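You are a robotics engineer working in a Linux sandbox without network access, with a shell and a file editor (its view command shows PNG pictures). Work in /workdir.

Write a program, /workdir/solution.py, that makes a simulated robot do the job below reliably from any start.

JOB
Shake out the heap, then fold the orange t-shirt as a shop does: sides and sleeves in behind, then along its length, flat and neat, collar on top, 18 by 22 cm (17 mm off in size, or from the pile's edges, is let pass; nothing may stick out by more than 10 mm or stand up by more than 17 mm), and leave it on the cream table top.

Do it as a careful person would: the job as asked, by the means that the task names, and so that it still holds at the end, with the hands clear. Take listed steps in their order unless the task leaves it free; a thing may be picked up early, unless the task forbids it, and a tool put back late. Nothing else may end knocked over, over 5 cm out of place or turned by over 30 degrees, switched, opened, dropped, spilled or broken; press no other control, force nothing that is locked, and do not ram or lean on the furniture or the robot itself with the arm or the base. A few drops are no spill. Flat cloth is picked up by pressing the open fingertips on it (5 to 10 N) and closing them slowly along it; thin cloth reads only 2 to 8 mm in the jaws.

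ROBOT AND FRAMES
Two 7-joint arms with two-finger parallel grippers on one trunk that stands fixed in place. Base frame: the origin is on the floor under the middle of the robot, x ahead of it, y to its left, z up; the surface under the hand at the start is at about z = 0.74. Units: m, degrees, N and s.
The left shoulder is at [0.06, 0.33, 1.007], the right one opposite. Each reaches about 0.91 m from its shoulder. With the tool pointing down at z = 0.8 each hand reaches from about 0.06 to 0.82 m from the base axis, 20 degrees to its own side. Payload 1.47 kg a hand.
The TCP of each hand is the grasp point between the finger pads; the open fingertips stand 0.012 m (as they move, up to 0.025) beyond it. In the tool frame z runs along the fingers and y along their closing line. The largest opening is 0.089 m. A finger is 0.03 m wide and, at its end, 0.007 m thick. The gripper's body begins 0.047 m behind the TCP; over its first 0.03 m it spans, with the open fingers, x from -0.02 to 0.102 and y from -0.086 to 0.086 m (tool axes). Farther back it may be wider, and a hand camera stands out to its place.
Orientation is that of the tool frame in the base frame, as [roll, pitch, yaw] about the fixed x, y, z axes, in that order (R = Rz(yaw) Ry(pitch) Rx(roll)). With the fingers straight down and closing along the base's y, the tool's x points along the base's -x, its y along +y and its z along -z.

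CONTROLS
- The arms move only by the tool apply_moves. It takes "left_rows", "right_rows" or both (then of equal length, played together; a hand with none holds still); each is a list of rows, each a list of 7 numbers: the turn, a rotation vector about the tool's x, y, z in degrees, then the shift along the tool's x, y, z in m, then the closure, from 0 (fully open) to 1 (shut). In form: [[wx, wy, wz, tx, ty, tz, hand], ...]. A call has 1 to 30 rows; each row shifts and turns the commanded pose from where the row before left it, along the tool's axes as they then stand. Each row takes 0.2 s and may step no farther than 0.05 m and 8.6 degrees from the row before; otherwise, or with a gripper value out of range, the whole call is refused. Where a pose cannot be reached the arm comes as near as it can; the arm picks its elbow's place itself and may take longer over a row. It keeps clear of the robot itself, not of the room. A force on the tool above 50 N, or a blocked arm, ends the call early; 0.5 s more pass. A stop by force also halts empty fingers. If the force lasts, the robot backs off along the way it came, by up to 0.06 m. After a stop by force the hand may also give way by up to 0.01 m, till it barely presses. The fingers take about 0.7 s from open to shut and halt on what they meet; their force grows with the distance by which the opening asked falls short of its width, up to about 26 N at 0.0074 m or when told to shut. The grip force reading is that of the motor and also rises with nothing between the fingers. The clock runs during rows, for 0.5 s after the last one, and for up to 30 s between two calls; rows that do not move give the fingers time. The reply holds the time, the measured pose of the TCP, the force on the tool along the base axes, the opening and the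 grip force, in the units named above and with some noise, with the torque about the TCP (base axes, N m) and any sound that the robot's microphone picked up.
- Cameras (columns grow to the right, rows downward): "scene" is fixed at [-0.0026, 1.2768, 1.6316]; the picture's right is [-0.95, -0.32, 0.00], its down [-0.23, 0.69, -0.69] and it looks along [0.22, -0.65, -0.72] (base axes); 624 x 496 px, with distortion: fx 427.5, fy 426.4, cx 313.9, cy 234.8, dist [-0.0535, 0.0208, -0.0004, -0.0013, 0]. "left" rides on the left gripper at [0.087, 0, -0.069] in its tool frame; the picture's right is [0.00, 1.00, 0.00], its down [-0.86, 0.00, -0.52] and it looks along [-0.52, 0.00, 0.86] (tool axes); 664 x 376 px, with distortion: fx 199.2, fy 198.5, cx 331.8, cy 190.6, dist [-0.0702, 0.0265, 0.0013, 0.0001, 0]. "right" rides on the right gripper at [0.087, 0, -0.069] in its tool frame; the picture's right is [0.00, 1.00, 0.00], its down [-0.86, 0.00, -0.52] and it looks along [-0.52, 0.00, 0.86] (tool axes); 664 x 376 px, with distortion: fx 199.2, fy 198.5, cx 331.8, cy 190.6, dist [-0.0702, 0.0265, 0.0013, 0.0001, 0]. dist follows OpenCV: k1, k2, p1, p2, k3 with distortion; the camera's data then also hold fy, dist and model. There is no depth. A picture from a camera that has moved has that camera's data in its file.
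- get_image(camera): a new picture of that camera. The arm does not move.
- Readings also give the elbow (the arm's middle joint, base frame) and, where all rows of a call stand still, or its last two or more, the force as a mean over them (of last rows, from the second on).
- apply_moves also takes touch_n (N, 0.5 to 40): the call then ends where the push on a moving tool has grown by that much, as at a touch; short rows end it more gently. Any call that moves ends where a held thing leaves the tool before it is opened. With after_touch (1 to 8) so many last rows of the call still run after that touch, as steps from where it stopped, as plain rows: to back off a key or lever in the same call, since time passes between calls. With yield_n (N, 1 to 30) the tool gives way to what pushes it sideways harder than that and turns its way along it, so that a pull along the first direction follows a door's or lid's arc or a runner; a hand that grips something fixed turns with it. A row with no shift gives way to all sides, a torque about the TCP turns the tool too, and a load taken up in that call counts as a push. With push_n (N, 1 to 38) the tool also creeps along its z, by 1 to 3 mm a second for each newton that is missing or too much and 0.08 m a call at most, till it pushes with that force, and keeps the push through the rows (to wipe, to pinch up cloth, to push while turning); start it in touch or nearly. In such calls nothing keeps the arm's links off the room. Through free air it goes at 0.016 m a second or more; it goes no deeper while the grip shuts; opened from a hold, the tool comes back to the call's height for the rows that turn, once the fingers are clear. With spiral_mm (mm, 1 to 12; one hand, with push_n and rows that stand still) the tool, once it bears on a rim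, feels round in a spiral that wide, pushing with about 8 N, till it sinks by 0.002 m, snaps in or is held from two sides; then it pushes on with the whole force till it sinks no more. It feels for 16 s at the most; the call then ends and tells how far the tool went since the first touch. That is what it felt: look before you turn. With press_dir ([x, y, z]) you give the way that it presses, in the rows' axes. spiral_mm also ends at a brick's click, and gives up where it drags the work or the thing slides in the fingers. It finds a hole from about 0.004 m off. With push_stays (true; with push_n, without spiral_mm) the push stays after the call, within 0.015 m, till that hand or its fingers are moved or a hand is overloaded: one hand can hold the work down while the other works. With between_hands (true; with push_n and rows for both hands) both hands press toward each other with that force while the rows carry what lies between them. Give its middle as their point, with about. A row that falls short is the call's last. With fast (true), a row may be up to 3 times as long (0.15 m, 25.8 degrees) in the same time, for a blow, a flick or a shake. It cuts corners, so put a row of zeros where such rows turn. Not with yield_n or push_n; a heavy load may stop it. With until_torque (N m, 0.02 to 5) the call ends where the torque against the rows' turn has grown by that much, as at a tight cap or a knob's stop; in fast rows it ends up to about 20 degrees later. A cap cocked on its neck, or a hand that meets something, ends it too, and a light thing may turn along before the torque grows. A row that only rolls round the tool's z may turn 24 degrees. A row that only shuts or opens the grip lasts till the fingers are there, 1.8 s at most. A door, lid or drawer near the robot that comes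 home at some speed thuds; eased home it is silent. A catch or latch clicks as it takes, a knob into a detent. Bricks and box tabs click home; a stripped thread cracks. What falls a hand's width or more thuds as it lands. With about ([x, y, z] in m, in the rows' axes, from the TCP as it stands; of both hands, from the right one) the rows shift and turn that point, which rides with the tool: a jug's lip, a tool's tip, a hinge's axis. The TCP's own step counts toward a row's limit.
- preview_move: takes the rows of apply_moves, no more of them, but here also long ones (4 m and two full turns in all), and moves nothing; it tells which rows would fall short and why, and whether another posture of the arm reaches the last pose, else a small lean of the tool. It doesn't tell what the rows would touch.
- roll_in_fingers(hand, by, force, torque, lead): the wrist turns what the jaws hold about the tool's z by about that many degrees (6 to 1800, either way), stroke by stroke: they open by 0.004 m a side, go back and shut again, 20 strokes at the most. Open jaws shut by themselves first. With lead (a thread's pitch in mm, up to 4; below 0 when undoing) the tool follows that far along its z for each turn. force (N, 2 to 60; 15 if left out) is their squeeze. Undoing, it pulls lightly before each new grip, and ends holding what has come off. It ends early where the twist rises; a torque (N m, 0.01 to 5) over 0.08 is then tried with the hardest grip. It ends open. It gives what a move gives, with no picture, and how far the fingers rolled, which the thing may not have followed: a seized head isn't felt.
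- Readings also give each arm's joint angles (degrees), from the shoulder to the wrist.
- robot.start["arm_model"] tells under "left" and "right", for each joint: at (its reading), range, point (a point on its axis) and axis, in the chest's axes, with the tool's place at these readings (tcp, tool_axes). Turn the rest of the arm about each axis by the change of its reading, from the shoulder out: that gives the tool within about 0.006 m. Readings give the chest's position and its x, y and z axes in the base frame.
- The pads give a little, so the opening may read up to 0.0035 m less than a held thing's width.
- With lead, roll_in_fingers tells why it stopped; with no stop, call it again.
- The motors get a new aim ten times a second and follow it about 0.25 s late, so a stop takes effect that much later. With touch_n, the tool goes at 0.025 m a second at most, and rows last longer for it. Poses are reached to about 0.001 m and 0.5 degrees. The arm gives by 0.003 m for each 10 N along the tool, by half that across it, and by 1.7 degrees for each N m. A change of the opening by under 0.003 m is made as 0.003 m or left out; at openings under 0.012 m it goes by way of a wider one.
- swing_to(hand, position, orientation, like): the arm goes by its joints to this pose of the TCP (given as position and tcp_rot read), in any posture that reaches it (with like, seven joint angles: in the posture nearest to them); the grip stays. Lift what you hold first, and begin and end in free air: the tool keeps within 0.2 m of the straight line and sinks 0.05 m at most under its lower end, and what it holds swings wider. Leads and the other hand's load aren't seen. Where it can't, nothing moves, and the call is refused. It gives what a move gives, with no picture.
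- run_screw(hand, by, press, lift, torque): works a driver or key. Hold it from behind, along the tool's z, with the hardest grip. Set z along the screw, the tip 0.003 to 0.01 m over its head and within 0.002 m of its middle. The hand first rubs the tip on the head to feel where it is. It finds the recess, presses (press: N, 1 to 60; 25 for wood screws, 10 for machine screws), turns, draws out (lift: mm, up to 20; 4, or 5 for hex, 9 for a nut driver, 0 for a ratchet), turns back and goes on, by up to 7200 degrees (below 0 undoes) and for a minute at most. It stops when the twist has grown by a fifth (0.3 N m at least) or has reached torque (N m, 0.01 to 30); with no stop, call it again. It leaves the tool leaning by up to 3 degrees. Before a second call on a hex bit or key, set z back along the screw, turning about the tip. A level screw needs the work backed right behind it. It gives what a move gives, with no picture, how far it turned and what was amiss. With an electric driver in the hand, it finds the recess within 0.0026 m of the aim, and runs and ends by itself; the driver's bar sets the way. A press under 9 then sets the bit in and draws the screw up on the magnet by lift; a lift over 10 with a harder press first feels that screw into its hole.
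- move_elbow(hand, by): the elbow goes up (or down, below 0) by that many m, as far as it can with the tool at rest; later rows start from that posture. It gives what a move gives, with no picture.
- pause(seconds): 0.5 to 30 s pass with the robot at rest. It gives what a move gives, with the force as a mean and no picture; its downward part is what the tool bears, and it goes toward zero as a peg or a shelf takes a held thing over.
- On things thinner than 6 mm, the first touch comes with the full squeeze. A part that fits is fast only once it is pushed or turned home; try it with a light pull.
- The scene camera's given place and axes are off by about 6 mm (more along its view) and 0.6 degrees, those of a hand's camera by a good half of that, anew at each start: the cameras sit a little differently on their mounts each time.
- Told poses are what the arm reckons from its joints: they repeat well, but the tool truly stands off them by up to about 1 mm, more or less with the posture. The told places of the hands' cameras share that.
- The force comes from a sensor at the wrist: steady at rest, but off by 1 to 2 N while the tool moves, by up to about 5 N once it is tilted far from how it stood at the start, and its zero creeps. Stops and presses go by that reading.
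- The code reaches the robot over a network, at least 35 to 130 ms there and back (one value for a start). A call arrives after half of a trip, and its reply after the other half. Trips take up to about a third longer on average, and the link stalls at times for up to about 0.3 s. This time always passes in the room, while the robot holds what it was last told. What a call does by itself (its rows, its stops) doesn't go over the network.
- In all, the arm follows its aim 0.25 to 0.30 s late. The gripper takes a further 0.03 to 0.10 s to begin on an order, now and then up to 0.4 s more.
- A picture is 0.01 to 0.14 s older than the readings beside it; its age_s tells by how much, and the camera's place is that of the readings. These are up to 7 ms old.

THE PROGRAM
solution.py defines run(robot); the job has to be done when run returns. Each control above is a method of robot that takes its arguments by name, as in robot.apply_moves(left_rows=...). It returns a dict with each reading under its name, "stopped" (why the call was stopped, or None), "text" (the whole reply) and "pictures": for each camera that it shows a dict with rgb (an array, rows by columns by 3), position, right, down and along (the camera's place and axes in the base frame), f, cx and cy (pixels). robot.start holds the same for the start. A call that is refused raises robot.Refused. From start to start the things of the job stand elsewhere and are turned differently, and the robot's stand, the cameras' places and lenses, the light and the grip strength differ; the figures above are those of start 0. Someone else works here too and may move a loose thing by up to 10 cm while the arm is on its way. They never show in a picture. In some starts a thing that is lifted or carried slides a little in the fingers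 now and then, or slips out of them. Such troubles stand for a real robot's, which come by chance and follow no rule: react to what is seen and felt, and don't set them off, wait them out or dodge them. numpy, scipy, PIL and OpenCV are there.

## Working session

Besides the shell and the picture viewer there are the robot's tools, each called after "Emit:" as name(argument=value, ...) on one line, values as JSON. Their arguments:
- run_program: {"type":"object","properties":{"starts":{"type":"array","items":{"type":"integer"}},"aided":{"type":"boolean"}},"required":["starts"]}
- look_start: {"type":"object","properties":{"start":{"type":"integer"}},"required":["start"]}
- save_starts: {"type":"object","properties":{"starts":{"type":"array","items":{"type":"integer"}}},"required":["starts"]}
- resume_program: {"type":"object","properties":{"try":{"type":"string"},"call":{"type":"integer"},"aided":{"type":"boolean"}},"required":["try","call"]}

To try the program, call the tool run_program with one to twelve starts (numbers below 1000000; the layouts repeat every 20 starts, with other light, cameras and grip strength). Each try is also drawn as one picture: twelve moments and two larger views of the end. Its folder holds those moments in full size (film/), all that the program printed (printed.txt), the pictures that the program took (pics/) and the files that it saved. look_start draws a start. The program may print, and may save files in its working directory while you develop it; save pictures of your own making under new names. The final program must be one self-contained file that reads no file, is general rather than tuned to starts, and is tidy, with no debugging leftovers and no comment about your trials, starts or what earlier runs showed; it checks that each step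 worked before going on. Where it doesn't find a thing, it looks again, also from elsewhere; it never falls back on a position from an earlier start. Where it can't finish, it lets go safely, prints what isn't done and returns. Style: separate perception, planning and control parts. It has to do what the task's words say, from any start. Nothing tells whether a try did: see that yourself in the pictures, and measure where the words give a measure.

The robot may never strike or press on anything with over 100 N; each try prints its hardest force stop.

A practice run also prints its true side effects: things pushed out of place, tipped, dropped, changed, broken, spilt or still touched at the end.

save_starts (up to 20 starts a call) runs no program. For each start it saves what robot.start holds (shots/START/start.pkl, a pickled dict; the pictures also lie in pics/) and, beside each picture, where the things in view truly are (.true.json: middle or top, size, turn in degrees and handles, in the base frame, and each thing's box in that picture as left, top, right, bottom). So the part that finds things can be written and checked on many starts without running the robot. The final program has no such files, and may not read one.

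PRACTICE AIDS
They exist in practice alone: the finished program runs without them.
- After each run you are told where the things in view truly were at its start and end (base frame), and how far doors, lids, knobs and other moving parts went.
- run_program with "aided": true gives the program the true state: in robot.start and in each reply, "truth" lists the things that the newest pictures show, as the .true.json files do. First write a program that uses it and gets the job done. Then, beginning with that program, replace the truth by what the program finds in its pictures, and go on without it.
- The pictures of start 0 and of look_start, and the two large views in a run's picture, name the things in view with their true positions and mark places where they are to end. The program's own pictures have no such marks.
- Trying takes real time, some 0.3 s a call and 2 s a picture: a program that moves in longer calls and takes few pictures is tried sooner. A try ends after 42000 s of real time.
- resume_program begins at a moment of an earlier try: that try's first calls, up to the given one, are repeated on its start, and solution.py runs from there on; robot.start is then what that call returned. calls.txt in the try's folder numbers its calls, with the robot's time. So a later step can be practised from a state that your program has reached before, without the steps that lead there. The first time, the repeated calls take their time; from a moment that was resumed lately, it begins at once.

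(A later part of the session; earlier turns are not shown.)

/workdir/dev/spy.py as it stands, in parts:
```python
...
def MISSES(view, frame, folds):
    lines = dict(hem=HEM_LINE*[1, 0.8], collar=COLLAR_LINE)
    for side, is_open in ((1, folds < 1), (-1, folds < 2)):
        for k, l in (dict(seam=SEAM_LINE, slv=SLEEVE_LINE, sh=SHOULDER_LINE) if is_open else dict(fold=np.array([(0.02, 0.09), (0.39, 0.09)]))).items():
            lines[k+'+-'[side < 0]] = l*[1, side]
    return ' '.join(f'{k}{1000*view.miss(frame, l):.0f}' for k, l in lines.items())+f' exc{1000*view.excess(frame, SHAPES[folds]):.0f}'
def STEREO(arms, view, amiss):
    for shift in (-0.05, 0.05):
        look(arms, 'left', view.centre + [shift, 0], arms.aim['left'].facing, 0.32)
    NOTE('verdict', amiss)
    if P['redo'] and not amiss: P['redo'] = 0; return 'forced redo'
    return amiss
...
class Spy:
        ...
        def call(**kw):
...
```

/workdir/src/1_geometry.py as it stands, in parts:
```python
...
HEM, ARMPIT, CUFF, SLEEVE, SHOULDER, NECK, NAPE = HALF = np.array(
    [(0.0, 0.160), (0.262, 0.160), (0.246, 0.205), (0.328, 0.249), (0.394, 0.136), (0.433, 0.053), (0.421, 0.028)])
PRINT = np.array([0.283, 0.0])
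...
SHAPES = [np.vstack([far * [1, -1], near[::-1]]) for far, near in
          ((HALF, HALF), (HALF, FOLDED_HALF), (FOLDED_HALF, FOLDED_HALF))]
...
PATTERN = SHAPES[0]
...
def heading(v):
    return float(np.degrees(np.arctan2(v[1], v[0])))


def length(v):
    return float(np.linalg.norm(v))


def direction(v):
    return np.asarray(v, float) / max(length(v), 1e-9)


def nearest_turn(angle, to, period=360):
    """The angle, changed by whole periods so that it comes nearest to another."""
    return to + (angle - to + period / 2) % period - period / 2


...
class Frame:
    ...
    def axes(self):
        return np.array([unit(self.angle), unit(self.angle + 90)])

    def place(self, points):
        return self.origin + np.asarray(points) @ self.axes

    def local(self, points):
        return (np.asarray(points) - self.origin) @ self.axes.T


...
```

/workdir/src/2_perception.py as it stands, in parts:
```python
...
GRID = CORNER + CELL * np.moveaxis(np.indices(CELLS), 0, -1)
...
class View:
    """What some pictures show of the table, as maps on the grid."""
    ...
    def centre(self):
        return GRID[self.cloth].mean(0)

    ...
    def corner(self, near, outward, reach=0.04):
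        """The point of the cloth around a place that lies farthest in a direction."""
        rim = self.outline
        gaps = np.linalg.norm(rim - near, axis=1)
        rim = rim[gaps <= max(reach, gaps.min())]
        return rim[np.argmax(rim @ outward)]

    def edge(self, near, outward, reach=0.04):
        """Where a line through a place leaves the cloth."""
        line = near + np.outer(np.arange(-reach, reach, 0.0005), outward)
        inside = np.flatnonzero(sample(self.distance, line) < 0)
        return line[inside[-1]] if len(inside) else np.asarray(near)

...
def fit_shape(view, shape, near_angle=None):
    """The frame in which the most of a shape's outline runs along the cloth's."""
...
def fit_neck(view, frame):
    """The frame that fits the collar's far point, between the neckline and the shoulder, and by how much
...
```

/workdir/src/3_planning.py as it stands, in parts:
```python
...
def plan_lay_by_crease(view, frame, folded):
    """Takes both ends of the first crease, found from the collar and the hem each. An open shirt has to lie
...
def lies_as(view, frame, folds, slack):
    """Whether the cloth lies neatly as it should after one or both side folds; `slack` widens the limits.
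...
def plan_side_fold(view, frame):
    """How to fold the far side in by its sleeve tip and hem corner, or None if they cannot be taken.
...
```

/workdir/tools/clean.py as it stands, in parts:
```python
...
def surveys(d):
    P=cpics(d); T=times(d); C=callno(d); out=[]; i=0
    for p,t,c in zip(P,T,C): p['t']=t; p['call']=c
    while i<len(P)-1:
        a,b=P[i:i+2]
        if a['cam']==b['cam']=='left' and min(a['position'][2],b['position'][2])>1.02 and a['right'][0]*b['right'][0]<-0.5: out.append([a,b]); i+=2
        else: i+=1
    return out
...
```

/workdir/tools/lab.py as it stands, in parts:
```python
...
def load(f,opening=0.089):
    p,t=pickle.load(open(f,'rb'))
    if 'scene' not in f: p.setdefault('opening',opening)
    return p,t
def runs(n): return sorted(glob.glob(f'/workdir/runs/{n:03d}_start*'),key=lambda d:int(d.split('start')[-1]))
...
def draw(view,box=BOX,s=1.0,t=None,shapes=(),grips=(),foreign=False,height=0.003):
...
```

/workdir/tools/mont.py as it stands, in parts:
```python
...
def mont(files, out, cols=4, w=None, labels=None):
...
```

View /workdir/tmp/a.png

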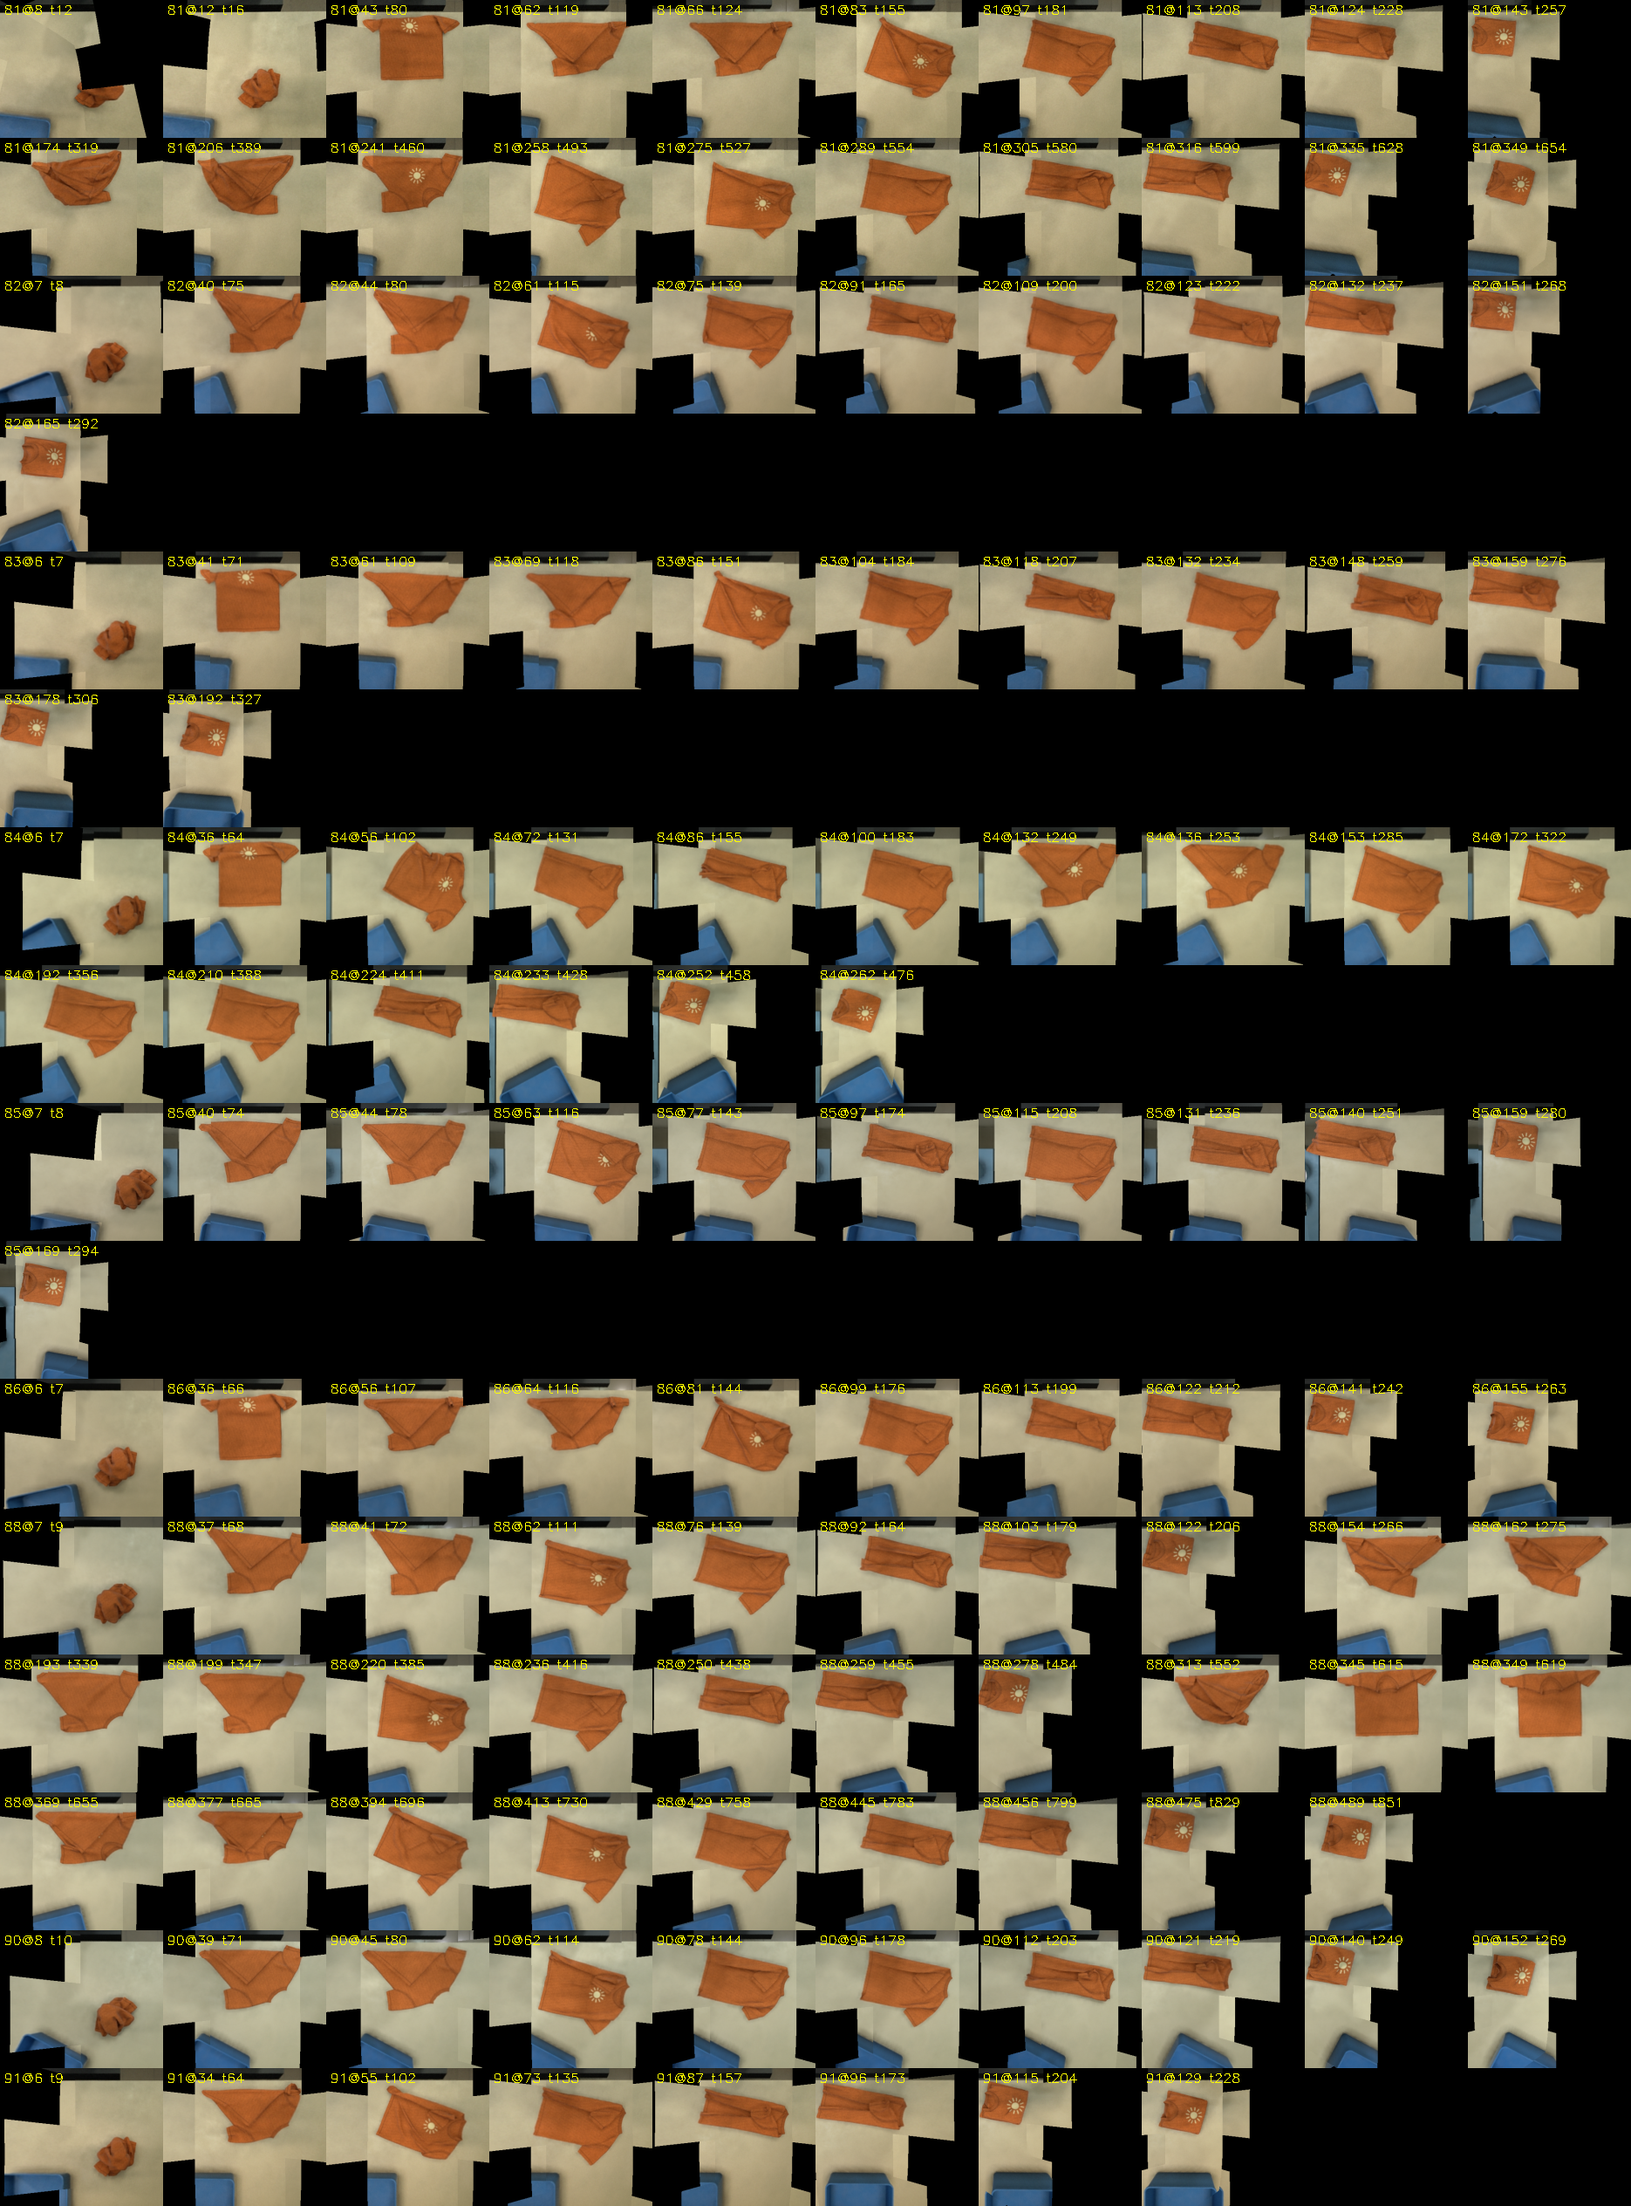

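```bash
cd /workdir; cat > tools/cbig.py <<'E'
"""Large views with misses: cbig.py run start:call[:folds] ..."""
exec(open('/workdir/tools/clean.py').read())
exec('def MISSES'+open('/workdir/dev/spy.py').read().split('def MISSES')[1].split('def STEREO')[0])
ims=[];lab=[];S=float(os.environ.get('S',1.45)); box=eval(os.environ.get('BOX','(0.2,0.68,0.02,0.62)')); cache={}
for a in sys.argv[2:]:
    no,c,*k=a.split(':'); d=f'/workdir/runs/{int(sys.argv[1]):03d}_start{no}'
    if d not in cache: cache[d]=surveys(d)
    L=next(L for L in cache[d] if L[1]['call']==int(c)); v=View(L,0.004); sh=[]; gr=[]
    if k:
        k=int(k[0]); f=fit_shape(v,SHAPES[k],77)
        if k: print(a,f.origin.round(3),round(f.angle),lies_as(v,f,k,1.06),MISSES(v,f,k))
        sh=[f.place(SHAPES[k])]
        pl=plan_lay_by_crease(v,f,False) if k==0 else plan_side_fold(v,f) if k==1 else None
        if pl: gr=pl.grips.values()
    ims.append(draw(v,box=box,s=S,shapes=sh,grips=gr)); lab.append(a)
mont(ims,'/workdir/tmp/a.png',int(os.environ.get('COLS',4)),None,lab)
E
python3 tools/cbig.py 39 80:105:1 80:119:2 82:75:1 82:91:2 83:104:1 83:118:2 84:72:1 84:86:2 85:77:1 85:97:2 84:100:1 90:78:1 87:65:0 87:83:1 89:62:0 89:78:1
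```

```text
80:105:1 [0.326 0.111] 76 True hem4 collar14 fold+7 seam-5 slv-21 sh-4 exc17
80:119:2 [0.34  0.112] 77 False hem16 collar10 fold+6 fold-22 exc24
82:75:1 [0.328 0.122] 79 True hem8 collar18 fold+9 seam-10 slv-22 sh-2 exc22
82:91:2 [0.334 0.123] 82 False hem4 collar27 fold+25 fold-5 exc27
83:104:1 [0.323 0.112] 78 True hem4 collar10 fold+7 seam-4 slv-29 sh-7 exc23
83:118:2 [0.332 0.116] 75 False hem9 collar45 fold+5 fold-43 exc43
84:72:1 [0.325 0.115] 73 True hem3 collar10 fold+11 seam-14 slv-7 sh-7 exc17
84:86:2 [0.326 0.115] 75 False hem18 collar14 fold+4 fold-23 exc25
85:77:1 [0.328 0.113] 77 True hem3 collar12 fold+10 seam-3 slv-22 sh-3 exc18
85:97:2 [0.331 0.114] 78 False hem11 collar20 fold+18 fold-8 exc20
84:100:1 [0.333 0.126] 73 False hem8 collar6 fold+19 seam-3 slv-6 sh-5 exc20
90:78:1 [0.321 0.114] 76 True hem5 collar12 fold+5 seam-5 slv-46 sh-9 exc35
87:83:1 [0.312 0.085] 71 False hem13 collar92 fold+73 seam-5 slv-32 sh-39 exc67
89:78:1 [0.326 0.107] 72 False hem11 collar8 fold+29 seam-2 slv-5 sh-5 exc34
```

View /workdir/tmp/a.png

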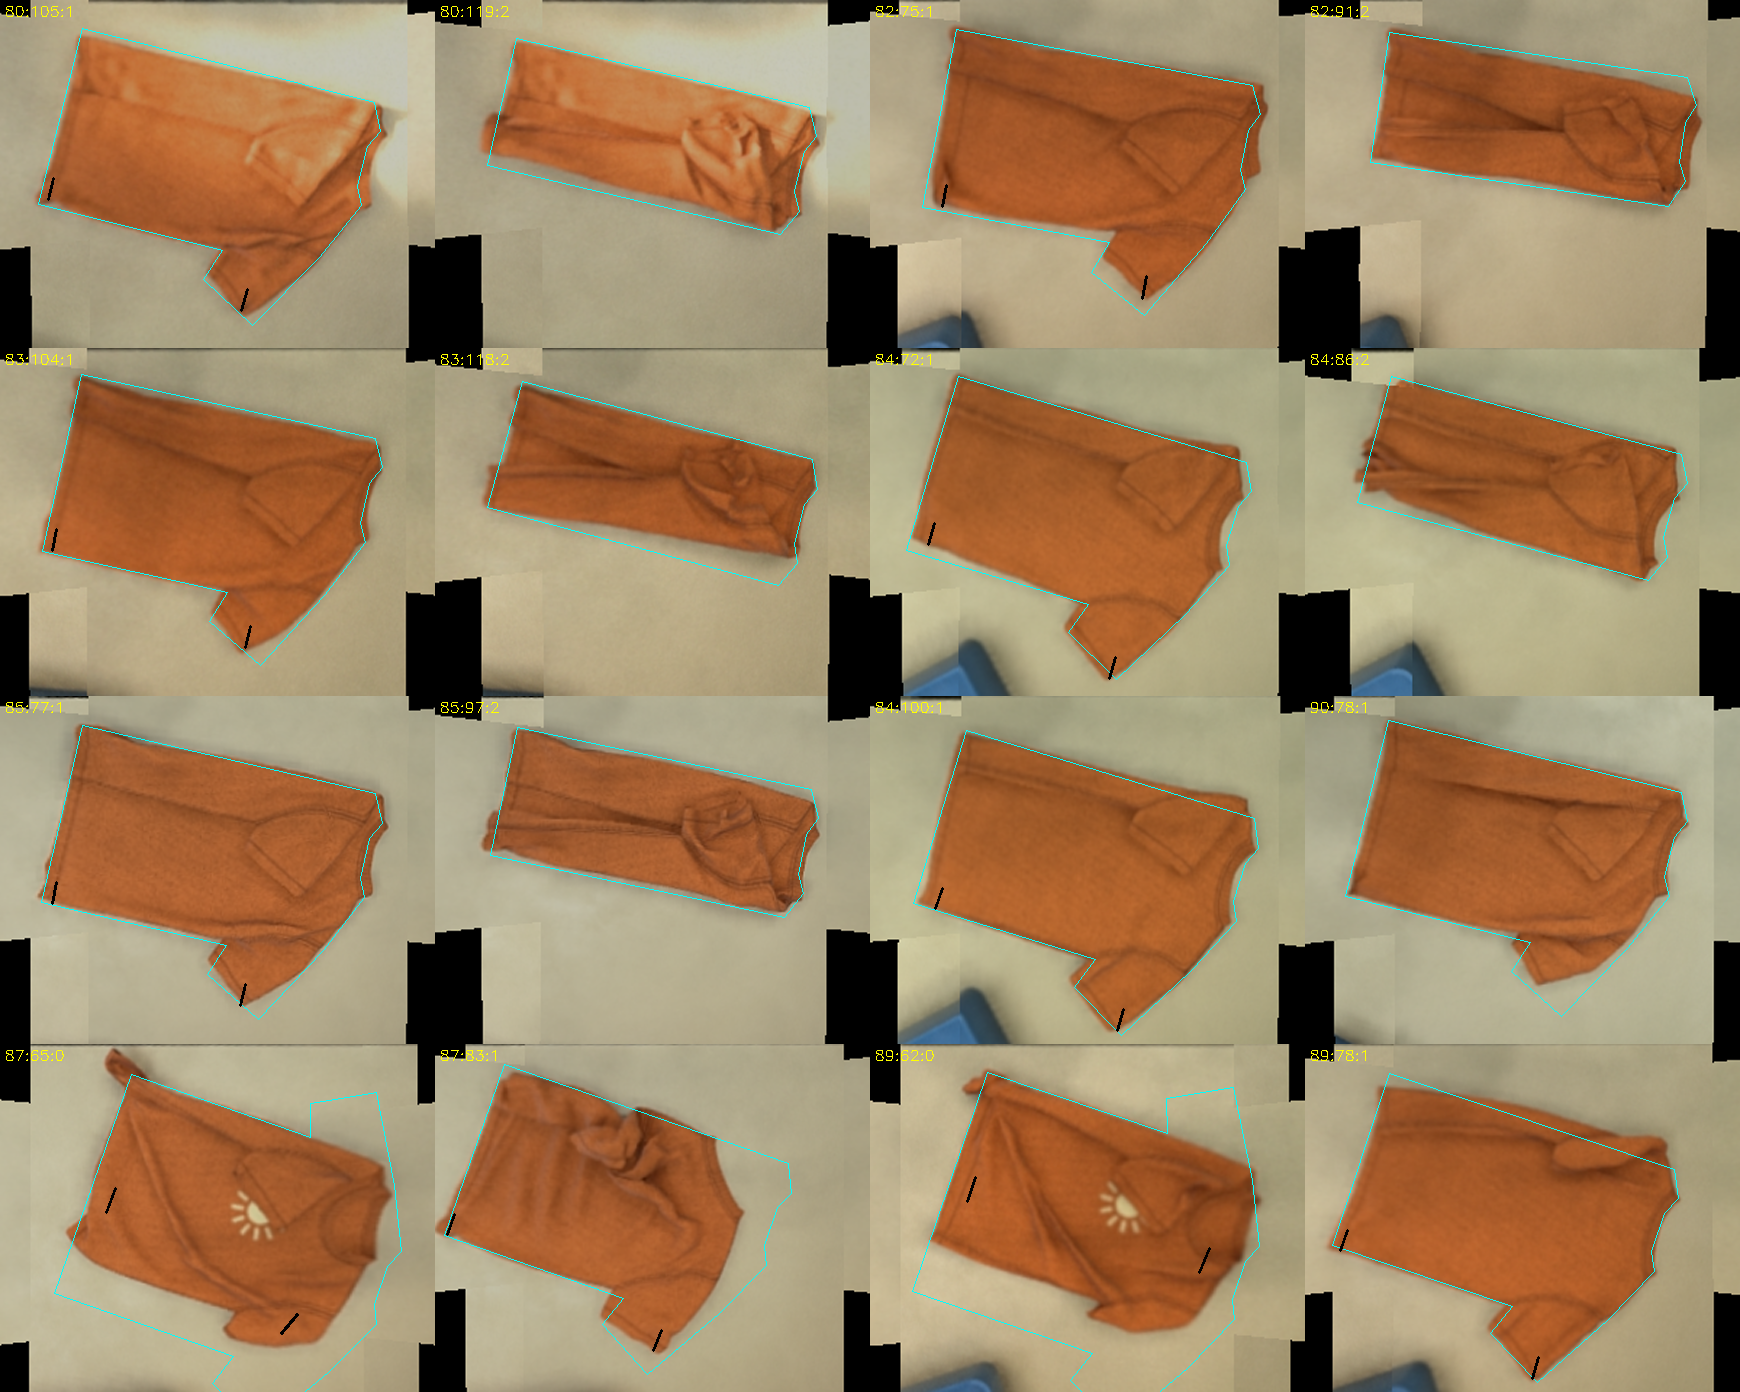

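```bash
cd /workdir; for r in 034 035 038; do for d in runs/${r}_start*; do echo -n "${d:5} "; grep '^## \(fold?\|tug\)' $d/log.txt | sed 's/Frame(.*) / /; s/## //; s/fold? //' | awk '{printf "%s | ", $0}' | cut -c1-260; echo; done; done | grep -v '^$'
cat > tmp/t41.py <<'E'
exec(open('/workdir/tools/clean.py').read())
exec('def MISSES'+open('/workdir/dev/spy.py').read().split('def MISSES')[1].split('def STEREO')[0])
from multiprocessing import Pool
def one(d):
    out=[];Ss=surveys(d)
    for A,B in zip(Ss,Ss[1:]):
        if not(1.22<A[0]['position'][2]<1.26): pass
        b=View(B,0.005)
        if not(0.06<b.area<0.083) or b.centre[1]<0.2: continue
        a=View(A,0.004)
        if a.area<0.09: continue
        f=fit_shape(a,SHAPES[1],77); g=fit_shape(b,SHAPES[2],f.angle)
        pl=plan_side_fold(a,f)
        if not pl: continue
        sleeve=a.corner(f.place(SLEEVE*[1,-1]),direction(0.6*f.axes[0]-f.axes[1]),0.07)
        span=length(sleeve-fit_neck(a,f)[0].place(NECK*[1,-1]))+0.004
        e=lambda x,s: 1000*f.local(b.edge(f.place([x,s*0.09]),s*f.axes[1],0.06))[1]
        e0=lambda x,s: 1000*f.local(a.edge(f.place([x,s*0.09]),s*f.axes[1],0.06))[1]
        out.append(f"{d[-2:]}@{A[1]['call']} {MISSES(a,f,1)} span {span:.3f} tug {np.round(1000*(pl.starts['left']-pl.grips['left'].point)@f.axes.T)} -> {lies_as(b,g,2,1.07)} near0 {e0(.05,1):.0f} {e0(.37,1):.0f} near {e(.05,1):.0f} {e(.37,1):.0f} far {e(.05,-1):.0f} {e(.2,-1):.0f} {e(.37,-1):.0f}")
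    return '\n'.join(out)
with Pool(6) as p:
    for r in p.map(one,runs(39)): print(r)
E
python3 tmp/t41.py
```

```text
034_start22 1  1.0 True hem3 collar6 fold+7 seam-6 slv-23 sh-8 exc20 | 2  1.0 True hem10 collar9 fold+7 fold-7 exc11 | 2  1.0 True hem8 collar8 fold+8 fold-7 exc11 | 
034_start24 1  1.0 True hem7 collar12 fold+5 seam-7 slv-19 sh-6 exc18 | 2  1.0 True hem8 collar17 fold+5 fold-5 exc15 | 2  1.0 True hem7 collar17 fold+6 fold-5 exc14 | 
034_start25 1  1.0 True hem3 collar11 fold+5 seam-10 slv-15 sh-5 exc16 | 2  1.0 True hem8 collar21 fold+3 fold-6 exc20 | 2  1.0 False hem21 collar23 fold+3 fold-6 exc24 | 1  1.12 True hem5 collar8 fold+5 seam-3 slv-14 sh-5 exc11 | 2  1.12 True hem5 collar15 fold+4 fold-9 
034_start27 1  1.0 True hem4 collar10 fold+9 seam-12 slv-10 sh-4 exc19 | 2  1.0 False hem12 collar10 fold+5 fold-19 exc21 | 1  1.0 False hem14 collar13 fold+4 seam-88 slv-161 sh-78 exc92 | 1  1.12 True hem10 collar6 fold+5 seam-8 slv-9 sh-4 exc15 | 2  1.12 True hem18 coll
034_start28 1  1.0 True hem5 collar8 fold+6 seam-9 slv-6 sh-3 exc17 | 2  1.0 True hem10 collar4 fold+7 fold-7 exc14 | 2  1.0 True hem9 collar6 fold+5 fold-5 exc9 | 
034_start29 1  1.0 True hem3 collar13 fold+12 seam-5 slv-16 sh-2 exc14 | 2  1.0 True hem8 collar14 fold+5 fold-4 exc16 | 2  1.0 True hem9 collar13 fold+4 fold-4 exc15 | 
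034_start30 1  1.0 False hem9 collar9 fold+17 seam-7 slv-7 sh-2 exc20 | 1  1.12 True hem6 collar8 fold+5 seam-10 slv-5 sh-3 exc16 | 2  1.12 True hem7 collar6 fold+3 fold-3 exc7 | 2  1.12 True hem9 collar6 fold+4 fold-7 exc9 | 
034_start32 1  1.0 False hem4 collar12 fold+6 seam-8 slv-55 sh-18 exc42 | 1  1.12 True hem6 collar6 fold+6 seam-7 slv-29 sh-6 exc26 | 2  1.12 True hem6 collar9 fold+4 fold-3 exc10 | 2  1.12 True hem5 collar8 fold+4 fold-4 exc10 | 
034_start33 1  1.0 False hem65 collar17 fold+74 seam-7 slv-5 sh-5 exc81 | 1  1.12 False hem3 collar13 fold+10 seam-7 slv-51 sh-14 exc39 | 1  1.24 False hem4 collar13 fold+4 seam-5 slv-50 sh-16 exc40 | 1  1.3599999999999999 False hem7 collar25 fold+17 seam-7 slv-85 sh-35 e
034_start34 1  1.0 True hem3 collar8 fold+9 seam-7 slv-15 sh-4 exc17 | 2  1.0 True hem7 collar9 fold+6 fold-8 exc10 | 2  1.0 True hem10 collar7 fold+5 fold-7 exc10 | 
034_start36 1  1.0 False hem4 collar6 fold+8 seam-6 slv-23 sh-6 exc19 | 1  1.12 True hem7 collar6 fold+3 seam-2 slv-8 sh-3 exc11 | 2  1.12 True hem7 collar6 fold+3 fold-3 exc9 | 2  1.12 True hem8 collar7 fold+3 fold-3 exc7 | 
034_start37 1  1.0 True hem2 collar8 fold+3 seam-2 slv-35 sh-5 exc28 | 2  1.0 True hem6 collar9 fold+3 fold-5 exc10 | 2  1.0 True hem10 collar10 fold+5 fold-4 exc12 | 
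035_start40 1  1.0 False hem5 collar12 fold+7 seam-7 slv-54 sh-17 exc41 | 
035_start41 1  1.0 True hem2 collar10 fold+5 seam-6 slv-16 sh-10 exc18 | tug 0.218 [ 0.002 -0.014] | 2  1.0 True hem8 collar14 fold+6 fold-4 exc13 | 2  1.0 True hem9 collar14 fold+6 fold-5 exc13 | 
035_start42 1  1.0 False hem4 collar16 fold+7 seam-8 slv-70 sh-23 exc50 | 1  1.0 False hem9 collar19 fold+18 seam-11 slv-77 sh-28 exc52 | 1  1.12 True hem5 collar4 fold+7 seam-6 slv-32 sh-6 exc26 | tug 0.215 [ 0.024 -0.02 ] | 2  1.12 True hem16 collar11 fold+18 fold-10 ex
035_start43 1  1.0 True hem4 collar12 fold+8 seam-6 slv-10 sh-2 exc11 | tug 0.232 [ 0.005 -0.01 ] | 2  1.0 True hem10 collar9 fold+7 fold-7 exc12 | 2  1.0 True hem7 collar10 fold+7 fold-6 exc9 | 
035_start45 1  1.0 True hem6 collar13 fold+5 seam-3 slv-9 sh-2 exc13 | tug 0.238 [ 0.005 -0.009] | 2  1.0 True hem8 collar11 fold+5 fold-6 exc10 | 2  1.0 True hem24 collar12 fold+5 fold-5 exc28 | 
035_start47 1  1.0 True hem5 collar11 fold+7 seam-3 slv-7 sh-2 exc9 | tug 0.233 [ 0.004 -0.008] | 2  1.0 True hem11 collar8 fold+9 fold-5 exc12 | 2  1.0 True hem18 collar10 fold+5 fold-8 exc24 | 
035_start48 1  1.0 True hem8 collar15 fold+3 seam-2 slv-5 sh-4 exc16 | tug 0.225 [ 0.002 -0.006] | 2  1.0 True hem10 collar17 fold+4 fold-4 exc20 | 
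035_start50 1  1.0 True hem3 collar8 fold+4 seam-6 slv-21 sh-3 exc19 | tug 0.23 [ 0.019 -0.012] | 2  1.0 True hem13 collar10 fold+5 fold-14 exc16 | 2  1.0 True hem9 collar12 fold+4 fold-15 exc17 | 
035_start53 1  1.0 True hem4 collar8 fold+6 seam-4 slv-4 sh-2 exc8 | tug 0.234 [ 0.002 -0.002] | 2  1.0 True hem5 collar9 fold+6 fold-5 exc10 | 2  1.0 True hem8 collar9 fold+6 fold-4 exc9 | 
035_start54 1  1.0 True hem6 collar7 fold+7 seam-2 slv-15 sh-6 exc15 | tug 0.227 [ 0.013 -0.01 ] | 2  1.0 True hem7 collar10 fold+8 fold-9 exc11 | 2  1.0 True hem7 collar9 fold+8 fold-9 exc11 | 
035_start55 
035_start57 1  1.0 True hem3 collar8 fold+11 seam-5 slv-10 sh-7 exc17 | tug 0.218 [ 0.01  -0.004] | 2  1.0 True hem11 collar13 fold+7 fold-6 exc11 | 2  1.0 True hem16 collar13 fold+6 fold-7 exc17 | 
038_start60 1  1.0 True hem4 collar12 fold+5 seam-4 slv-4 sh-2 exc12 | tug 0.24 [ 0.003 -0.002] | 2  1.0 True hem9 collar10 fold+7 fold-6 exc11 | 2  1.3 True hem7 collar13 fold+6 fold-5 exc12 | 
038_start61 1  1.0 False hem4 collar23 fold+8 seam-14 slv-73 sh-39 exc52 | 1  1.12 True hem7 collar10 fold+6 seam-7 slv-47 sh-17 exc36 | tug 0.184 [ 0.032 -0.014] | 2  1.12 False hem28 collar44 fold+40 fold-6 exc41 | 1  1.12 False hem21 collar41 fold+6 seam-102 slv-186 sh
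038_start62 1  1.0 True hem2 collar10 fold+5 seam-8 slv-9 sh-6 exc17 | tug 0.222 [ 0.009 -0.006] | 2  1.0 True hem5 collar12 fold+3 fold-3 exc12 | 2  1.3 True hem6 collar12 fold+3 fold-3 exc11 | 
038_start63 1  1.0 False hem7 collar18 fold+8 seam-28 slv-64 sh-34 exc51 | 1  1.12 False hem7 collar9 fold+6 seam-21 slv-36 sh-17 exc31 | 1  1.24 False hem4 collar20 fold+7 seam-31 slv-56 sh-37 exc49 | 1  1.3599999999999999 False hem4 collar17 fold+5 seam-22 slv-46 sh-28 
038_start64 1  1.0 True hem4 collar16 fold+9 seam-7 slv-10 sh-2 exc14 | tug 0.232 [-0.    -0.013] | 2  1.0 True hem6 collar10 fold+7 fold-8 exc10 | 2  1.3 True hem6 collar12 fold+6 fold-8 exc11 | 
038_start65 1  1.0 True hem6 collar9 fold+3 seam-2 slv-11 sh-5 exc13 | tug 0.222 [ 0.004 -0.013] | 2  1.0 True hem8 collar11 fold+3 fold-6 exc10 | 2  1.3 True hem29 collar13 fold+11 fold-5 exc31 | 
038_start66 1  1.0 True hem4 collar6 fold+7 seam-7 slv-10 sh-4 exc11 | tug 0.229 [ 0.005 -0.01 ] | 2  1.0 True hem6 collar7 fold+4 fold-7 exc8 | 2  1.3 True hem6 collar9 fold+5 fold-6 exc8 | 
038_start69 1  1.0 True hem6 collar8 fold+4 seam-4 slv-6 sh-3 exc11 | tug 0.232 [ 0.005 -0.006] | 2  1.0 True hem7 collar8 fold+4 fold-8 exc9 | 2  1.3 True hem9 collar8 fold+5 fold-8 exc11 | 
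038_start71 1  1.0 True hem6 collar12 fold+6 seam-8 slv-21 sh-4 exc18 | tug 0.233 [ 0.014 -0.017] | 2  1.0 True hem7 collar12 fold+14 fold-6 exc16 | 2  1.3 True hem7 collar12 fold+9 fold-8 exc11 | 
038_start75 1  1.0 True hem5 collar10 fold+9 seam-6 slv-13 sh-7 exc15 | tug 0.23 [ 0.007 -0.013] | 2  1.0 True hem6 collar13 fold+6 fold-6 exc13 | 2  1.3 True hem9 collar12 fold+6 fold-5 exc12 | 
038_start78 1  1.0 True hem2 collar16 fold+7 seam-11 slv-12 sh-4 exc16 | tug 0.235 [-0.002 -0.014] | 2  1.0 True hem5 collar12 fold+6 fold-7 exc12 | 2  1.3 True hem5 collar11 fold+6 fold-7 exc12 | 
038_start79 1  1.0 True hem3 collar7 fold+7 seam-5 slv-8 sh-2 exc12 | tug 0.226 [ 0.002 -0.01 ] | 2  1.0 True hem9 collar14 fold+9 fold-8 exc13 | 2  1.3 True hem12 collar14 fold+9 fold-7 exc13 | 
80@105 hem4 collar14 fold+7 seam-5 slv-21 sh-4 exc17 span 0.233 tug [ 15. -17.] -> False near0 84 88 near 76 79 far -81 -85 -88
80@133 hem5 collar13 fold+5 seam-2 slv-9 sh-1 exc12 span 0.223 tug [ -7. -15.] -> True near0 89 91 near 85 83 far -91 -84 -85
81@97 hem3 collar10 fold+4 seam-4 slv-11 sh-4 exc13 span 0.229 tug [  5. -12.] -> True near0 87 90 near 78 84 far -91 -88 -84
81@289 hem3 collar6 fold+3 seam-2 slv-21 sh-5 exc19 span 0.229 tug [ 20. -11.] -> True near0 91 88 near 87 97 far -95 -86 -85
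82@75 hem8 collar18 fold+9 seam-10 slv-22 sh-2 exc22 span 0.234 tug [  2. -24.] -> False near0 86 90 near 84 76 far -91 -83 -81
82@109 hem9 collar15 fold+7 seam-2 slv-12 sh-2 exc16 span 0.234 tug [ -8. -18.] -> True near0 95 87 near 91 81 far -95 -88 -82
83@104 hem4 collar10 fold+7 seam-4 slv-29 sh-7 exc23 span 0.230 tug [ 20. -23.] -> False near0 87 86 near 75 64 far -93 -82 -75
83@132 hem5 collar11 fold+4 seam-2 slv-16 sh-4 exc13 span 0.221 tug [ -0. -19.] -> True near0 90 89 near 84 80 far -94 -84 -85
84@72 hem3 collar10 fold+11 seam-14 slv-7 sh-7 exc17 span 0.218 tug [7. 5.] -> False near0 88 99 near 88 99 far -68 -80 -81
84@210 hem5 collar4 fold+7 seam-4 slv-19 sh-5 exc17 span 0.223 tug [ 14. -15.] -> False near0 86 93 near 86 97 far -77 -80 -83
85@77 hem3 collar12 fold+10 seam-3 slv-22 sh-3 exc18 span 0.239 tug [ 23. -12.] -> True near0 87 88 near 81 78 far -88 -84 -83
85@115 hem5 collar10 fold+10 seam-7 slv-8 sh-4 exc10 span 0.234 tug [ 6. -8.] -> True near0 98 89 near 96 87 far -84 -83 -84
86@99 hem5 collar8 fold+7 seam-5 slv-6 sh-6 exc9 span 0.229 tug [ 1. -8.] -> True near0 85 88 near 87 84 far -99 -86 -85
87@169 hem2 collar7 fold+4 seam-2 slv-13 sh-2 exc14 span 0.223 tug [ 11. -11.] -> True near0 88 92 near 85 103 far -89 -86 -81
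87@486 hem3 collar9 fold+12 seam-6 slv-16 sh-6 exc14 span 0.229 tug [  9. -15.] -> True near0 78 88 near 72 99 far -97 -85 -76
88@76 hem5 collar8 fold+6 seam-7 slv-8 sh-2 exc17 span 0.233 tug [10. -3.] -> True near0 86 93 near 83 96 far -91 -89 -86
88@236 hem3 collar10 fold+5 seam-4 slv-15 sh-4 exc21 span 0.232 tug [17. -7.] -> True near0 90 92 near 85 105 far -93 -83 -80
88@429 hem7 collar9 fold+6 seam-6 slv-3 sh-3 exc10 span 0.228 tug [-2. -6.] -> True near0 85 88 near 79 88 far -97 -93 -89
89@161 hem29 collar112 fold+5 seam-50 slv-44 sh-94 exc107 span 0.268 tug [ 16. -43.] -> False near0 89 87 near 80 59 far -150 -150 -90
89@248 hem4 collar8 fold+7 seam-5 slv-20 sh-2 exc16 span 0.222 tug [ 18. -13.] -> True near0 95 89 near 91 86 far -83 -80 -83
89@382 hem5 collar8 fold+4 seam-5 slv-21 sh-7 exc17 span 0.218 tug [ 18. -12.] -> True near0 93 93 near 87 97 far -83 -79 -83
90@96 hem4 collar6 fold+3 seam-3 slv-25 sh-7 exc21 span 0.229 tug [ 23. -15.] -> True near0 91 89 near 85 87 far -89 -79 -81
91@73 hem6 collar8 fold+10 seam-5 slv-8 sh-2 exc12 span 0.232 tug [ 7. -6.] -> True near0 84 90 near 76 86 far -96 -84 -80
```

```bash
cd /workdir; cat > tools/allstates.py <<'E'
"""All recorded surveys, from spy runs and clean runs."""
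exec(open('/workdir/tools/clean.py').read())
import re
def all_surveys(d):
    if not os.path.exists(d+'/log.txt'): return [(L[1]['call'],L,None) for L in surveys(d)]
    last=[];out=[]
    for l in open(d+'/log.txt'):
        m=re.match(r'(\d+) pic left',l)
        if m: last.append(int(m[1]))
        if l.startswith('## state') and len(last)>1:
            L=[load(d+f'/p{k:03d}_left.pkl') for k in last[-2:]]; out.append((last[-1],[x[0] for x in L],L[-1][1]))
    return out
E
cat > tmp/t42.py <<'E'
exec(open('/workdir/tools/allstates.py').read())
from multiprocessing import Pool
def one(d):
    out=[];Ss=all_surveys(d)
    for (n,A,t),(m,B,_) in zip(Ss,Ss[1:]):
        a=View(A)
        if not(a.shows_print and 0.09<a.area<0.135 and length(a.centre-[0.44,0.33])<0.08): continue
        f=fit_shape(a,PATTERN,75)
        if abs(nearest_turn(f.angle-70,0))>25: continue
        pl=plan_lay_by_crease(a,f,False)
        if not pl: continue
        nf,miss=fit_neck(a,f); pr=np.tensordot(a.pale,GRID,2)/a.pale.sum(); pt=nf.place(NECK*[1,-1])
        b=View(B,0.004); g=fit_shape(b,SHAPES[1],77)
        e=lambda x,s: 1000*g.local(b.edge(g.place([x,s*0.09]),s*g.axes[1],0.06))[1]
        out.append((f"{d[14:17]}/{d.split('start')[-1]}@{n}",f"pale {a.pale.sum()*4:4.0f} miss {1000*miss:2.0f} ang {f.angle:.0f} {nf.angle:.0f} print in neck frame {np.round(1000*(nf.local(pr)-PRINT))} d {1000*length(pt-pr):.0f} head {heading(pt-pr):.0f} off {1000*length(pt-f.place(NECK*[1,-1])):.0f} -> near {e(.05,1):.0f} {e(.37,1):.0f} print {b.shows_print}",
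          draw(a,box=(0.3,0.66,0.3,0.62),s=0.9,shapes=[nf.place(PATTERN)],grips=pl.grips.values(),t=t)))
    return out
with Pool(8) as p: R=sum(p.map(one,runs(34)+runs(35)+runs(38)+runs(39)),[])
for r in R: print(r[0],r[1])
mont([r[2] for r in R],'/workdir/tmp/a.png',12,None,[r[0] for r in R])
E
nproc; time python3 tmp/t42.py
```

```text
2
034/22@50 pale 2274 miss  5 ang 80 80 print in neck frame [ -8. -28.] d 160 head 71 off 7 -> near 86 96 print False
034/24@76 pale 1728 miss  8 ang 66 66 print in neck frame [-20. -50.] d 170 head 65 off 89 -> near 85 93 print False
034/25@53 pale 1364 miss  5 ang 77 77 print in neck frame [-19. -37.] d 170 head 72 off 74 -> near 86 87 print False
034/27@77 pale 1740 miss  6 ang 69 72 print in neck frame [-23. -36.] d 174 head 66 off 82 -> near 88 90 print False
034/28@58 pale 1440 miss  3 ang 77 80 print in neck frame [-13. -18.] d 166 head 68 off 13 -> near 87 91 print False
034/29@64 pale 1020 miss  8 ang 76 79 print in neck frame [-25. -43.] d 176 head 75 off 89 -> near 79 90 print False
034/30@55 pale 1976 miss  5 ang 76 76 print in neck frame [-20. -33.] d 171 head 69 off 11 -> near 72 92 print False
034/32@58 pale 1548 miss  4 ang 79 79 print in neck frame [ -8. -33.] d 159 head 72 off 5 -> near 90 90 print False
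034/33@75 pale 1018 miss 11 ang 71 50 print in neck frame [-25.  -7.] d 181 head 35 off 46 -> near 38 142 print False
034/33@106 pale 1110 miss  6 ang 83 83 print in neck frame [-17. -50.] d 167 head 82 off 19 -> near 82 90 print False
034/33@151 pale 1302 miss  9 ang 77 74 print in neck frame [ -7. -67.] d 158 head 79 off 30 -> near 90 76 print False
034/34@59 pale 1288 miss  5 ang 71 71 print in neck frame [-17. -20.] d 170 head 60 off 1 -> near 87 91 print False
034/36@60 pale 2048 miss  5 ang 75 78 print in neck frame [ -4. -22.] d 157 head 67 off 7 -> near 83 87 print False
034/37@56 pale 1628 miss  5 ang 79 79 print in neck frame [ -4. -25.] d 157 head 69 off 2 -> near 92 91 print False
035/40@117 pale 1836 miss  3 ang 73 70 print in neck frame [ -1. -33.] d 153 head 63 off 6 -> near 83 87 print False
035/41@75 pale 1714 miss  5 ang 67 67 print in neck frame [-18. -30.] d 170 head 60 off 14 -> near 87 86 print False
035/42@57 pale 2584 miss  5 ang 82 82 print in neck frame [ -3. -25.] d 156 head 72 off 5 -> near 83 88 print False
035/43@61 pale 1218 miss  7 ang 80 80 print in neck frame [-25. -40.] d 176 head 76 off 12 -> near 87 92 print False
035/45@60 pale 1608 miss  4 ang 85 85 print in neck frame [-22. -32.] d 174 head 78 off 8 -> near 93 91 print False
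035/47@82 pale 1072 miss  7 ang 71 74 print in neck frame [-26. -45.] d 177 head 71 off 83 -> near 97 91 print False
035/48@57 pale  306 miss  4 ang 71 80 print in neck frame [ -5. -34.] d 156 head 73 off 48 -> near 89 90 print False
035/50@60 pale 1938 miss  4 ang 83 83 print in neck frame [ -6. -29.] d 158 head 74 off 1 -> near 92 86 print False
035/53@83 pale 1856 miss  7 ang 69 75 print in neck frame [-20. -27.] d 172 head 66 off 86 -> near 85 94 print False
035/54@54 pale 1276 miss  3 ang 77 77 print in neck frame [ -5. -24.] d 158 head 66 off 4 -> near 88 88 print False
035/57@58 pale 1802 miss  6 ang 81 81 print in neck frame [ -4. -20.] d 158 head 69 off 2 -> near 81 99 print False
038/60@87 pale  620 miss  9 ang 72 72 print in neck frame [-29. -54.] d 179 head 72 off 86 -> near 87 91 print False
038/61@118 pale 2034 miss  3 ang 78 69 print in neck frame [ 12. -49.] d 138 head 68 off 38 -> near 88 92 print False
038/62@62 pale 1292 miss  4 ang 81 81 print in neck frame [ -6. -25.] d 159 head 71 off 6 -> near 93 91 print False
038/63@122 pale 1656 miss  3 ang 82 70 print in neck frame [ 21. -51.] d 129 head 69 off 51 -> near 91 91 print False
038/63@169 pale 1560 miss  5 ang 80 65 print in neck frame [ 20. -62.] d 130 head 69 off 51 -> near 92 89 print False
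038/64@83 pale 1114 miss  9 ang 78 81 print in neck frame [-29. -45.] d 179 head 79 off 27 -> near 83 88 print False
038/65@65 pale 1636 miss  6 ang 72 69 print in neck frame [-10. -44.] d 161 head 66 off 69 -> near 89 88 print False
038/66@61 pale 1830 miss  4 ang 67 70 print in neck frame [-18. -26.] d 170 head 61 off 78 -> near 84 88 print False
038/69@62 pale 2246 miss  4 ang 73 73 print in neck frame [-12. -27.] d 164 head 64 off 11 -> near 89 91 print False
038/71@84 pale 1110 miss  7 ang 74 77 print in neck frame [-23. -41.] d 174 head 73 off 32 -> near 85 88 print False
038/75@88 pale 1480 miss  5 ang 61 70 print in neck frame [-21. -37.] d 171 head 65 off 52 -> near 85 88 print False
038/78@79 pale 1378 miss  6 ang 72 72 print in neck frame [-25. -45.] d 176 head 69 off 21 -> near 82 90 print False
038/79@60 pale 1524 miss  5 ang 75 75 print in neck frame [-11. -39.] d 162 head 70 off 79 -> near 85 91 print False
039/80@87 pale 1174 miss  4 ang 71 71 print in neck frame [-43. -19.] d 196 head 61 off 15 -> near 84 88 print False
039/80@252 pale 2226 miss  3 ang 79 82 print in neck frame [ 4. -6.] d 154 head 64 off 5 -> near 92 92 print True
039/80@266 pale  276 miss  4 ang 76 73 print in neck frame [94. 20.] d 92 head 21 off 4 -> near 87 63 print True
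039/80@280 pale  680 miss  4 ang 79 76 print in neck frame [ 22. -36.] d 130 head 68 off 2 -> near 90 150 print True
039/80@333 pale 1448 miss  5 ang 71 68 print in neck frame [-41. -30.] d 192 head 61 off 2 -> near 83 87 print True
039/80@347 pale  576 miss  7 ang 77 74 print in neck frame [86. 11.] d 90 head 28 off 5 -> near 84 88 print True
039/80@361 pale  898 miss  3 ang 76 73 print in neck frame [ 35. -24.] d 119 head 59 off 4 -> near 90 150 print True
039/80@417 pale 1668 miss  3 ang 82 82 print in neck frame [10.  5.] d 152 head 59 off 6 -> near 90 89 print True
039/80@431 pale  548 miss  5 ang 75 72 print in neck frame [83. 16.] d 96 head 26 off 5 -> near 89 86 print True
039/80@445 pale  444 miss  4 ang 79 76 print in neck frame [-37. -22.] d 189 head 66 off 5 -> near 90 150 print True
039/80@498 pale 2050 miss  5 ang 73 73 print in neck frame [-17. -15.] d 171 head 60 off 1 -> near 90 98 print True
039/80@512 pale  456 miss  3 ang 74 74 print in neck frame [118.  49.] d 107 head 2 off 4 -> near 89 85 print True
039/80@526 pale  528 miss  5 ang 78 78 print in neck frame [ 29. -13.] d 128 head 60 off 2 -> near 90 148 print True
039/81@83 pale 1954 miss  5 ang 69 75 print in neck frame [-18. -34.] d 170 head 68 off 86 -> near 87 90 print False
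039/81@275 pale 1942 miss  4 ang 83 80 print in neck frame [ -6. -29.] d 157 head 72 off 5 -> near 91 88 print False
039/82@61 pale  836 miss  6 ang 73 70 print in neck frame [-27. -55.] d 177 head 71 off 14 -> near 86 90 print False
039/83@86 pale 1902 miss  7 ang 73 76 print in neck frame [-19. -38.] d 170 head 71 off 80 -> near 87 86 print False
039/84@56 pale 2360 miss 13 ang 64 85 print in neck frame [48. 41.] d 139 head 42 off 33 -> near 88 99 print False
039/84@172 pale 2058 miss  5 ang 78 75 print in neck frame [ -2. -33.] d 154 head 68 off 9 -> near 68 88 print False
039/85@63 pale 1360 miss  3 ang 75 75 print in neck frame [-24. -33.] d 175 head 69 off 9 -> near 87 88 print False
039/86@81 pale 1886 miss  7 ang 70 73 print in neck frame [-21. -36.] d 172 head 67 off 83 -> near 85 88 print False
039/87@65 pale 1224 miss 10 ang 70 49 print in neck frame [-29.   5.] d 188 head 31 off 71 -> near 86 90 print False
039/87@155 pale 1918 miss  6 ang 81 81 print in neck frame [ -1. -20.] d 154 head 69 off 10 -> near 88 92 print False
039/87@468 pale 1736 miss  7 ang 68 71 print in neck frame [-21. -45.] d 171 head 68 off 90 -> near 78 88 print False
039/88@62 pale 2162 miss  3 ang 81 81 print in neck frame [ -5. -24.] d 157 head 70 off 3 -> near 86 93 print False
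039/88@220 pale 2190 miss  7 ang 82 76 print in neck frame [ -8. -42.] d 159 head 73 off 4 -> near 90 92 print False
039/88@413 pale 2170 miss  4 ang 79 79 print in neck frame [ -9. -19.] d 163 head 66 off 7 -> near 85 88 print False
039/89@62 pale 1144 miss 10 ang 71 50 print in neck frame [-22. -10.] d 177 head 36 off 53 -> near 83 120 print False
039/89@220 pale 1544 miss  4 ang 79 79 print in neck frame [  3. -21.] d 150 head 66 off 6 -> near 89 88 print False
039/89@346 pale 1798 miss  7 ang 76 76 print in neck frame [  6. -24.] d 147 head 65 off 18 -> near 85 90 print False
039/90@62 pale 2526 miss  5 ang 79 82 print in neck frame [  4. -20.] d 150 head 69 off 10 -> near 88 89 print False
039/91@55 pale 1794 miss  5 ang 70 73 print in neck frame [-21. -35.] d 172 head 67 off 85 -> near 84 90 print False
real	3m8.783s
user	5m34.047s
sys	0m10.667s
```

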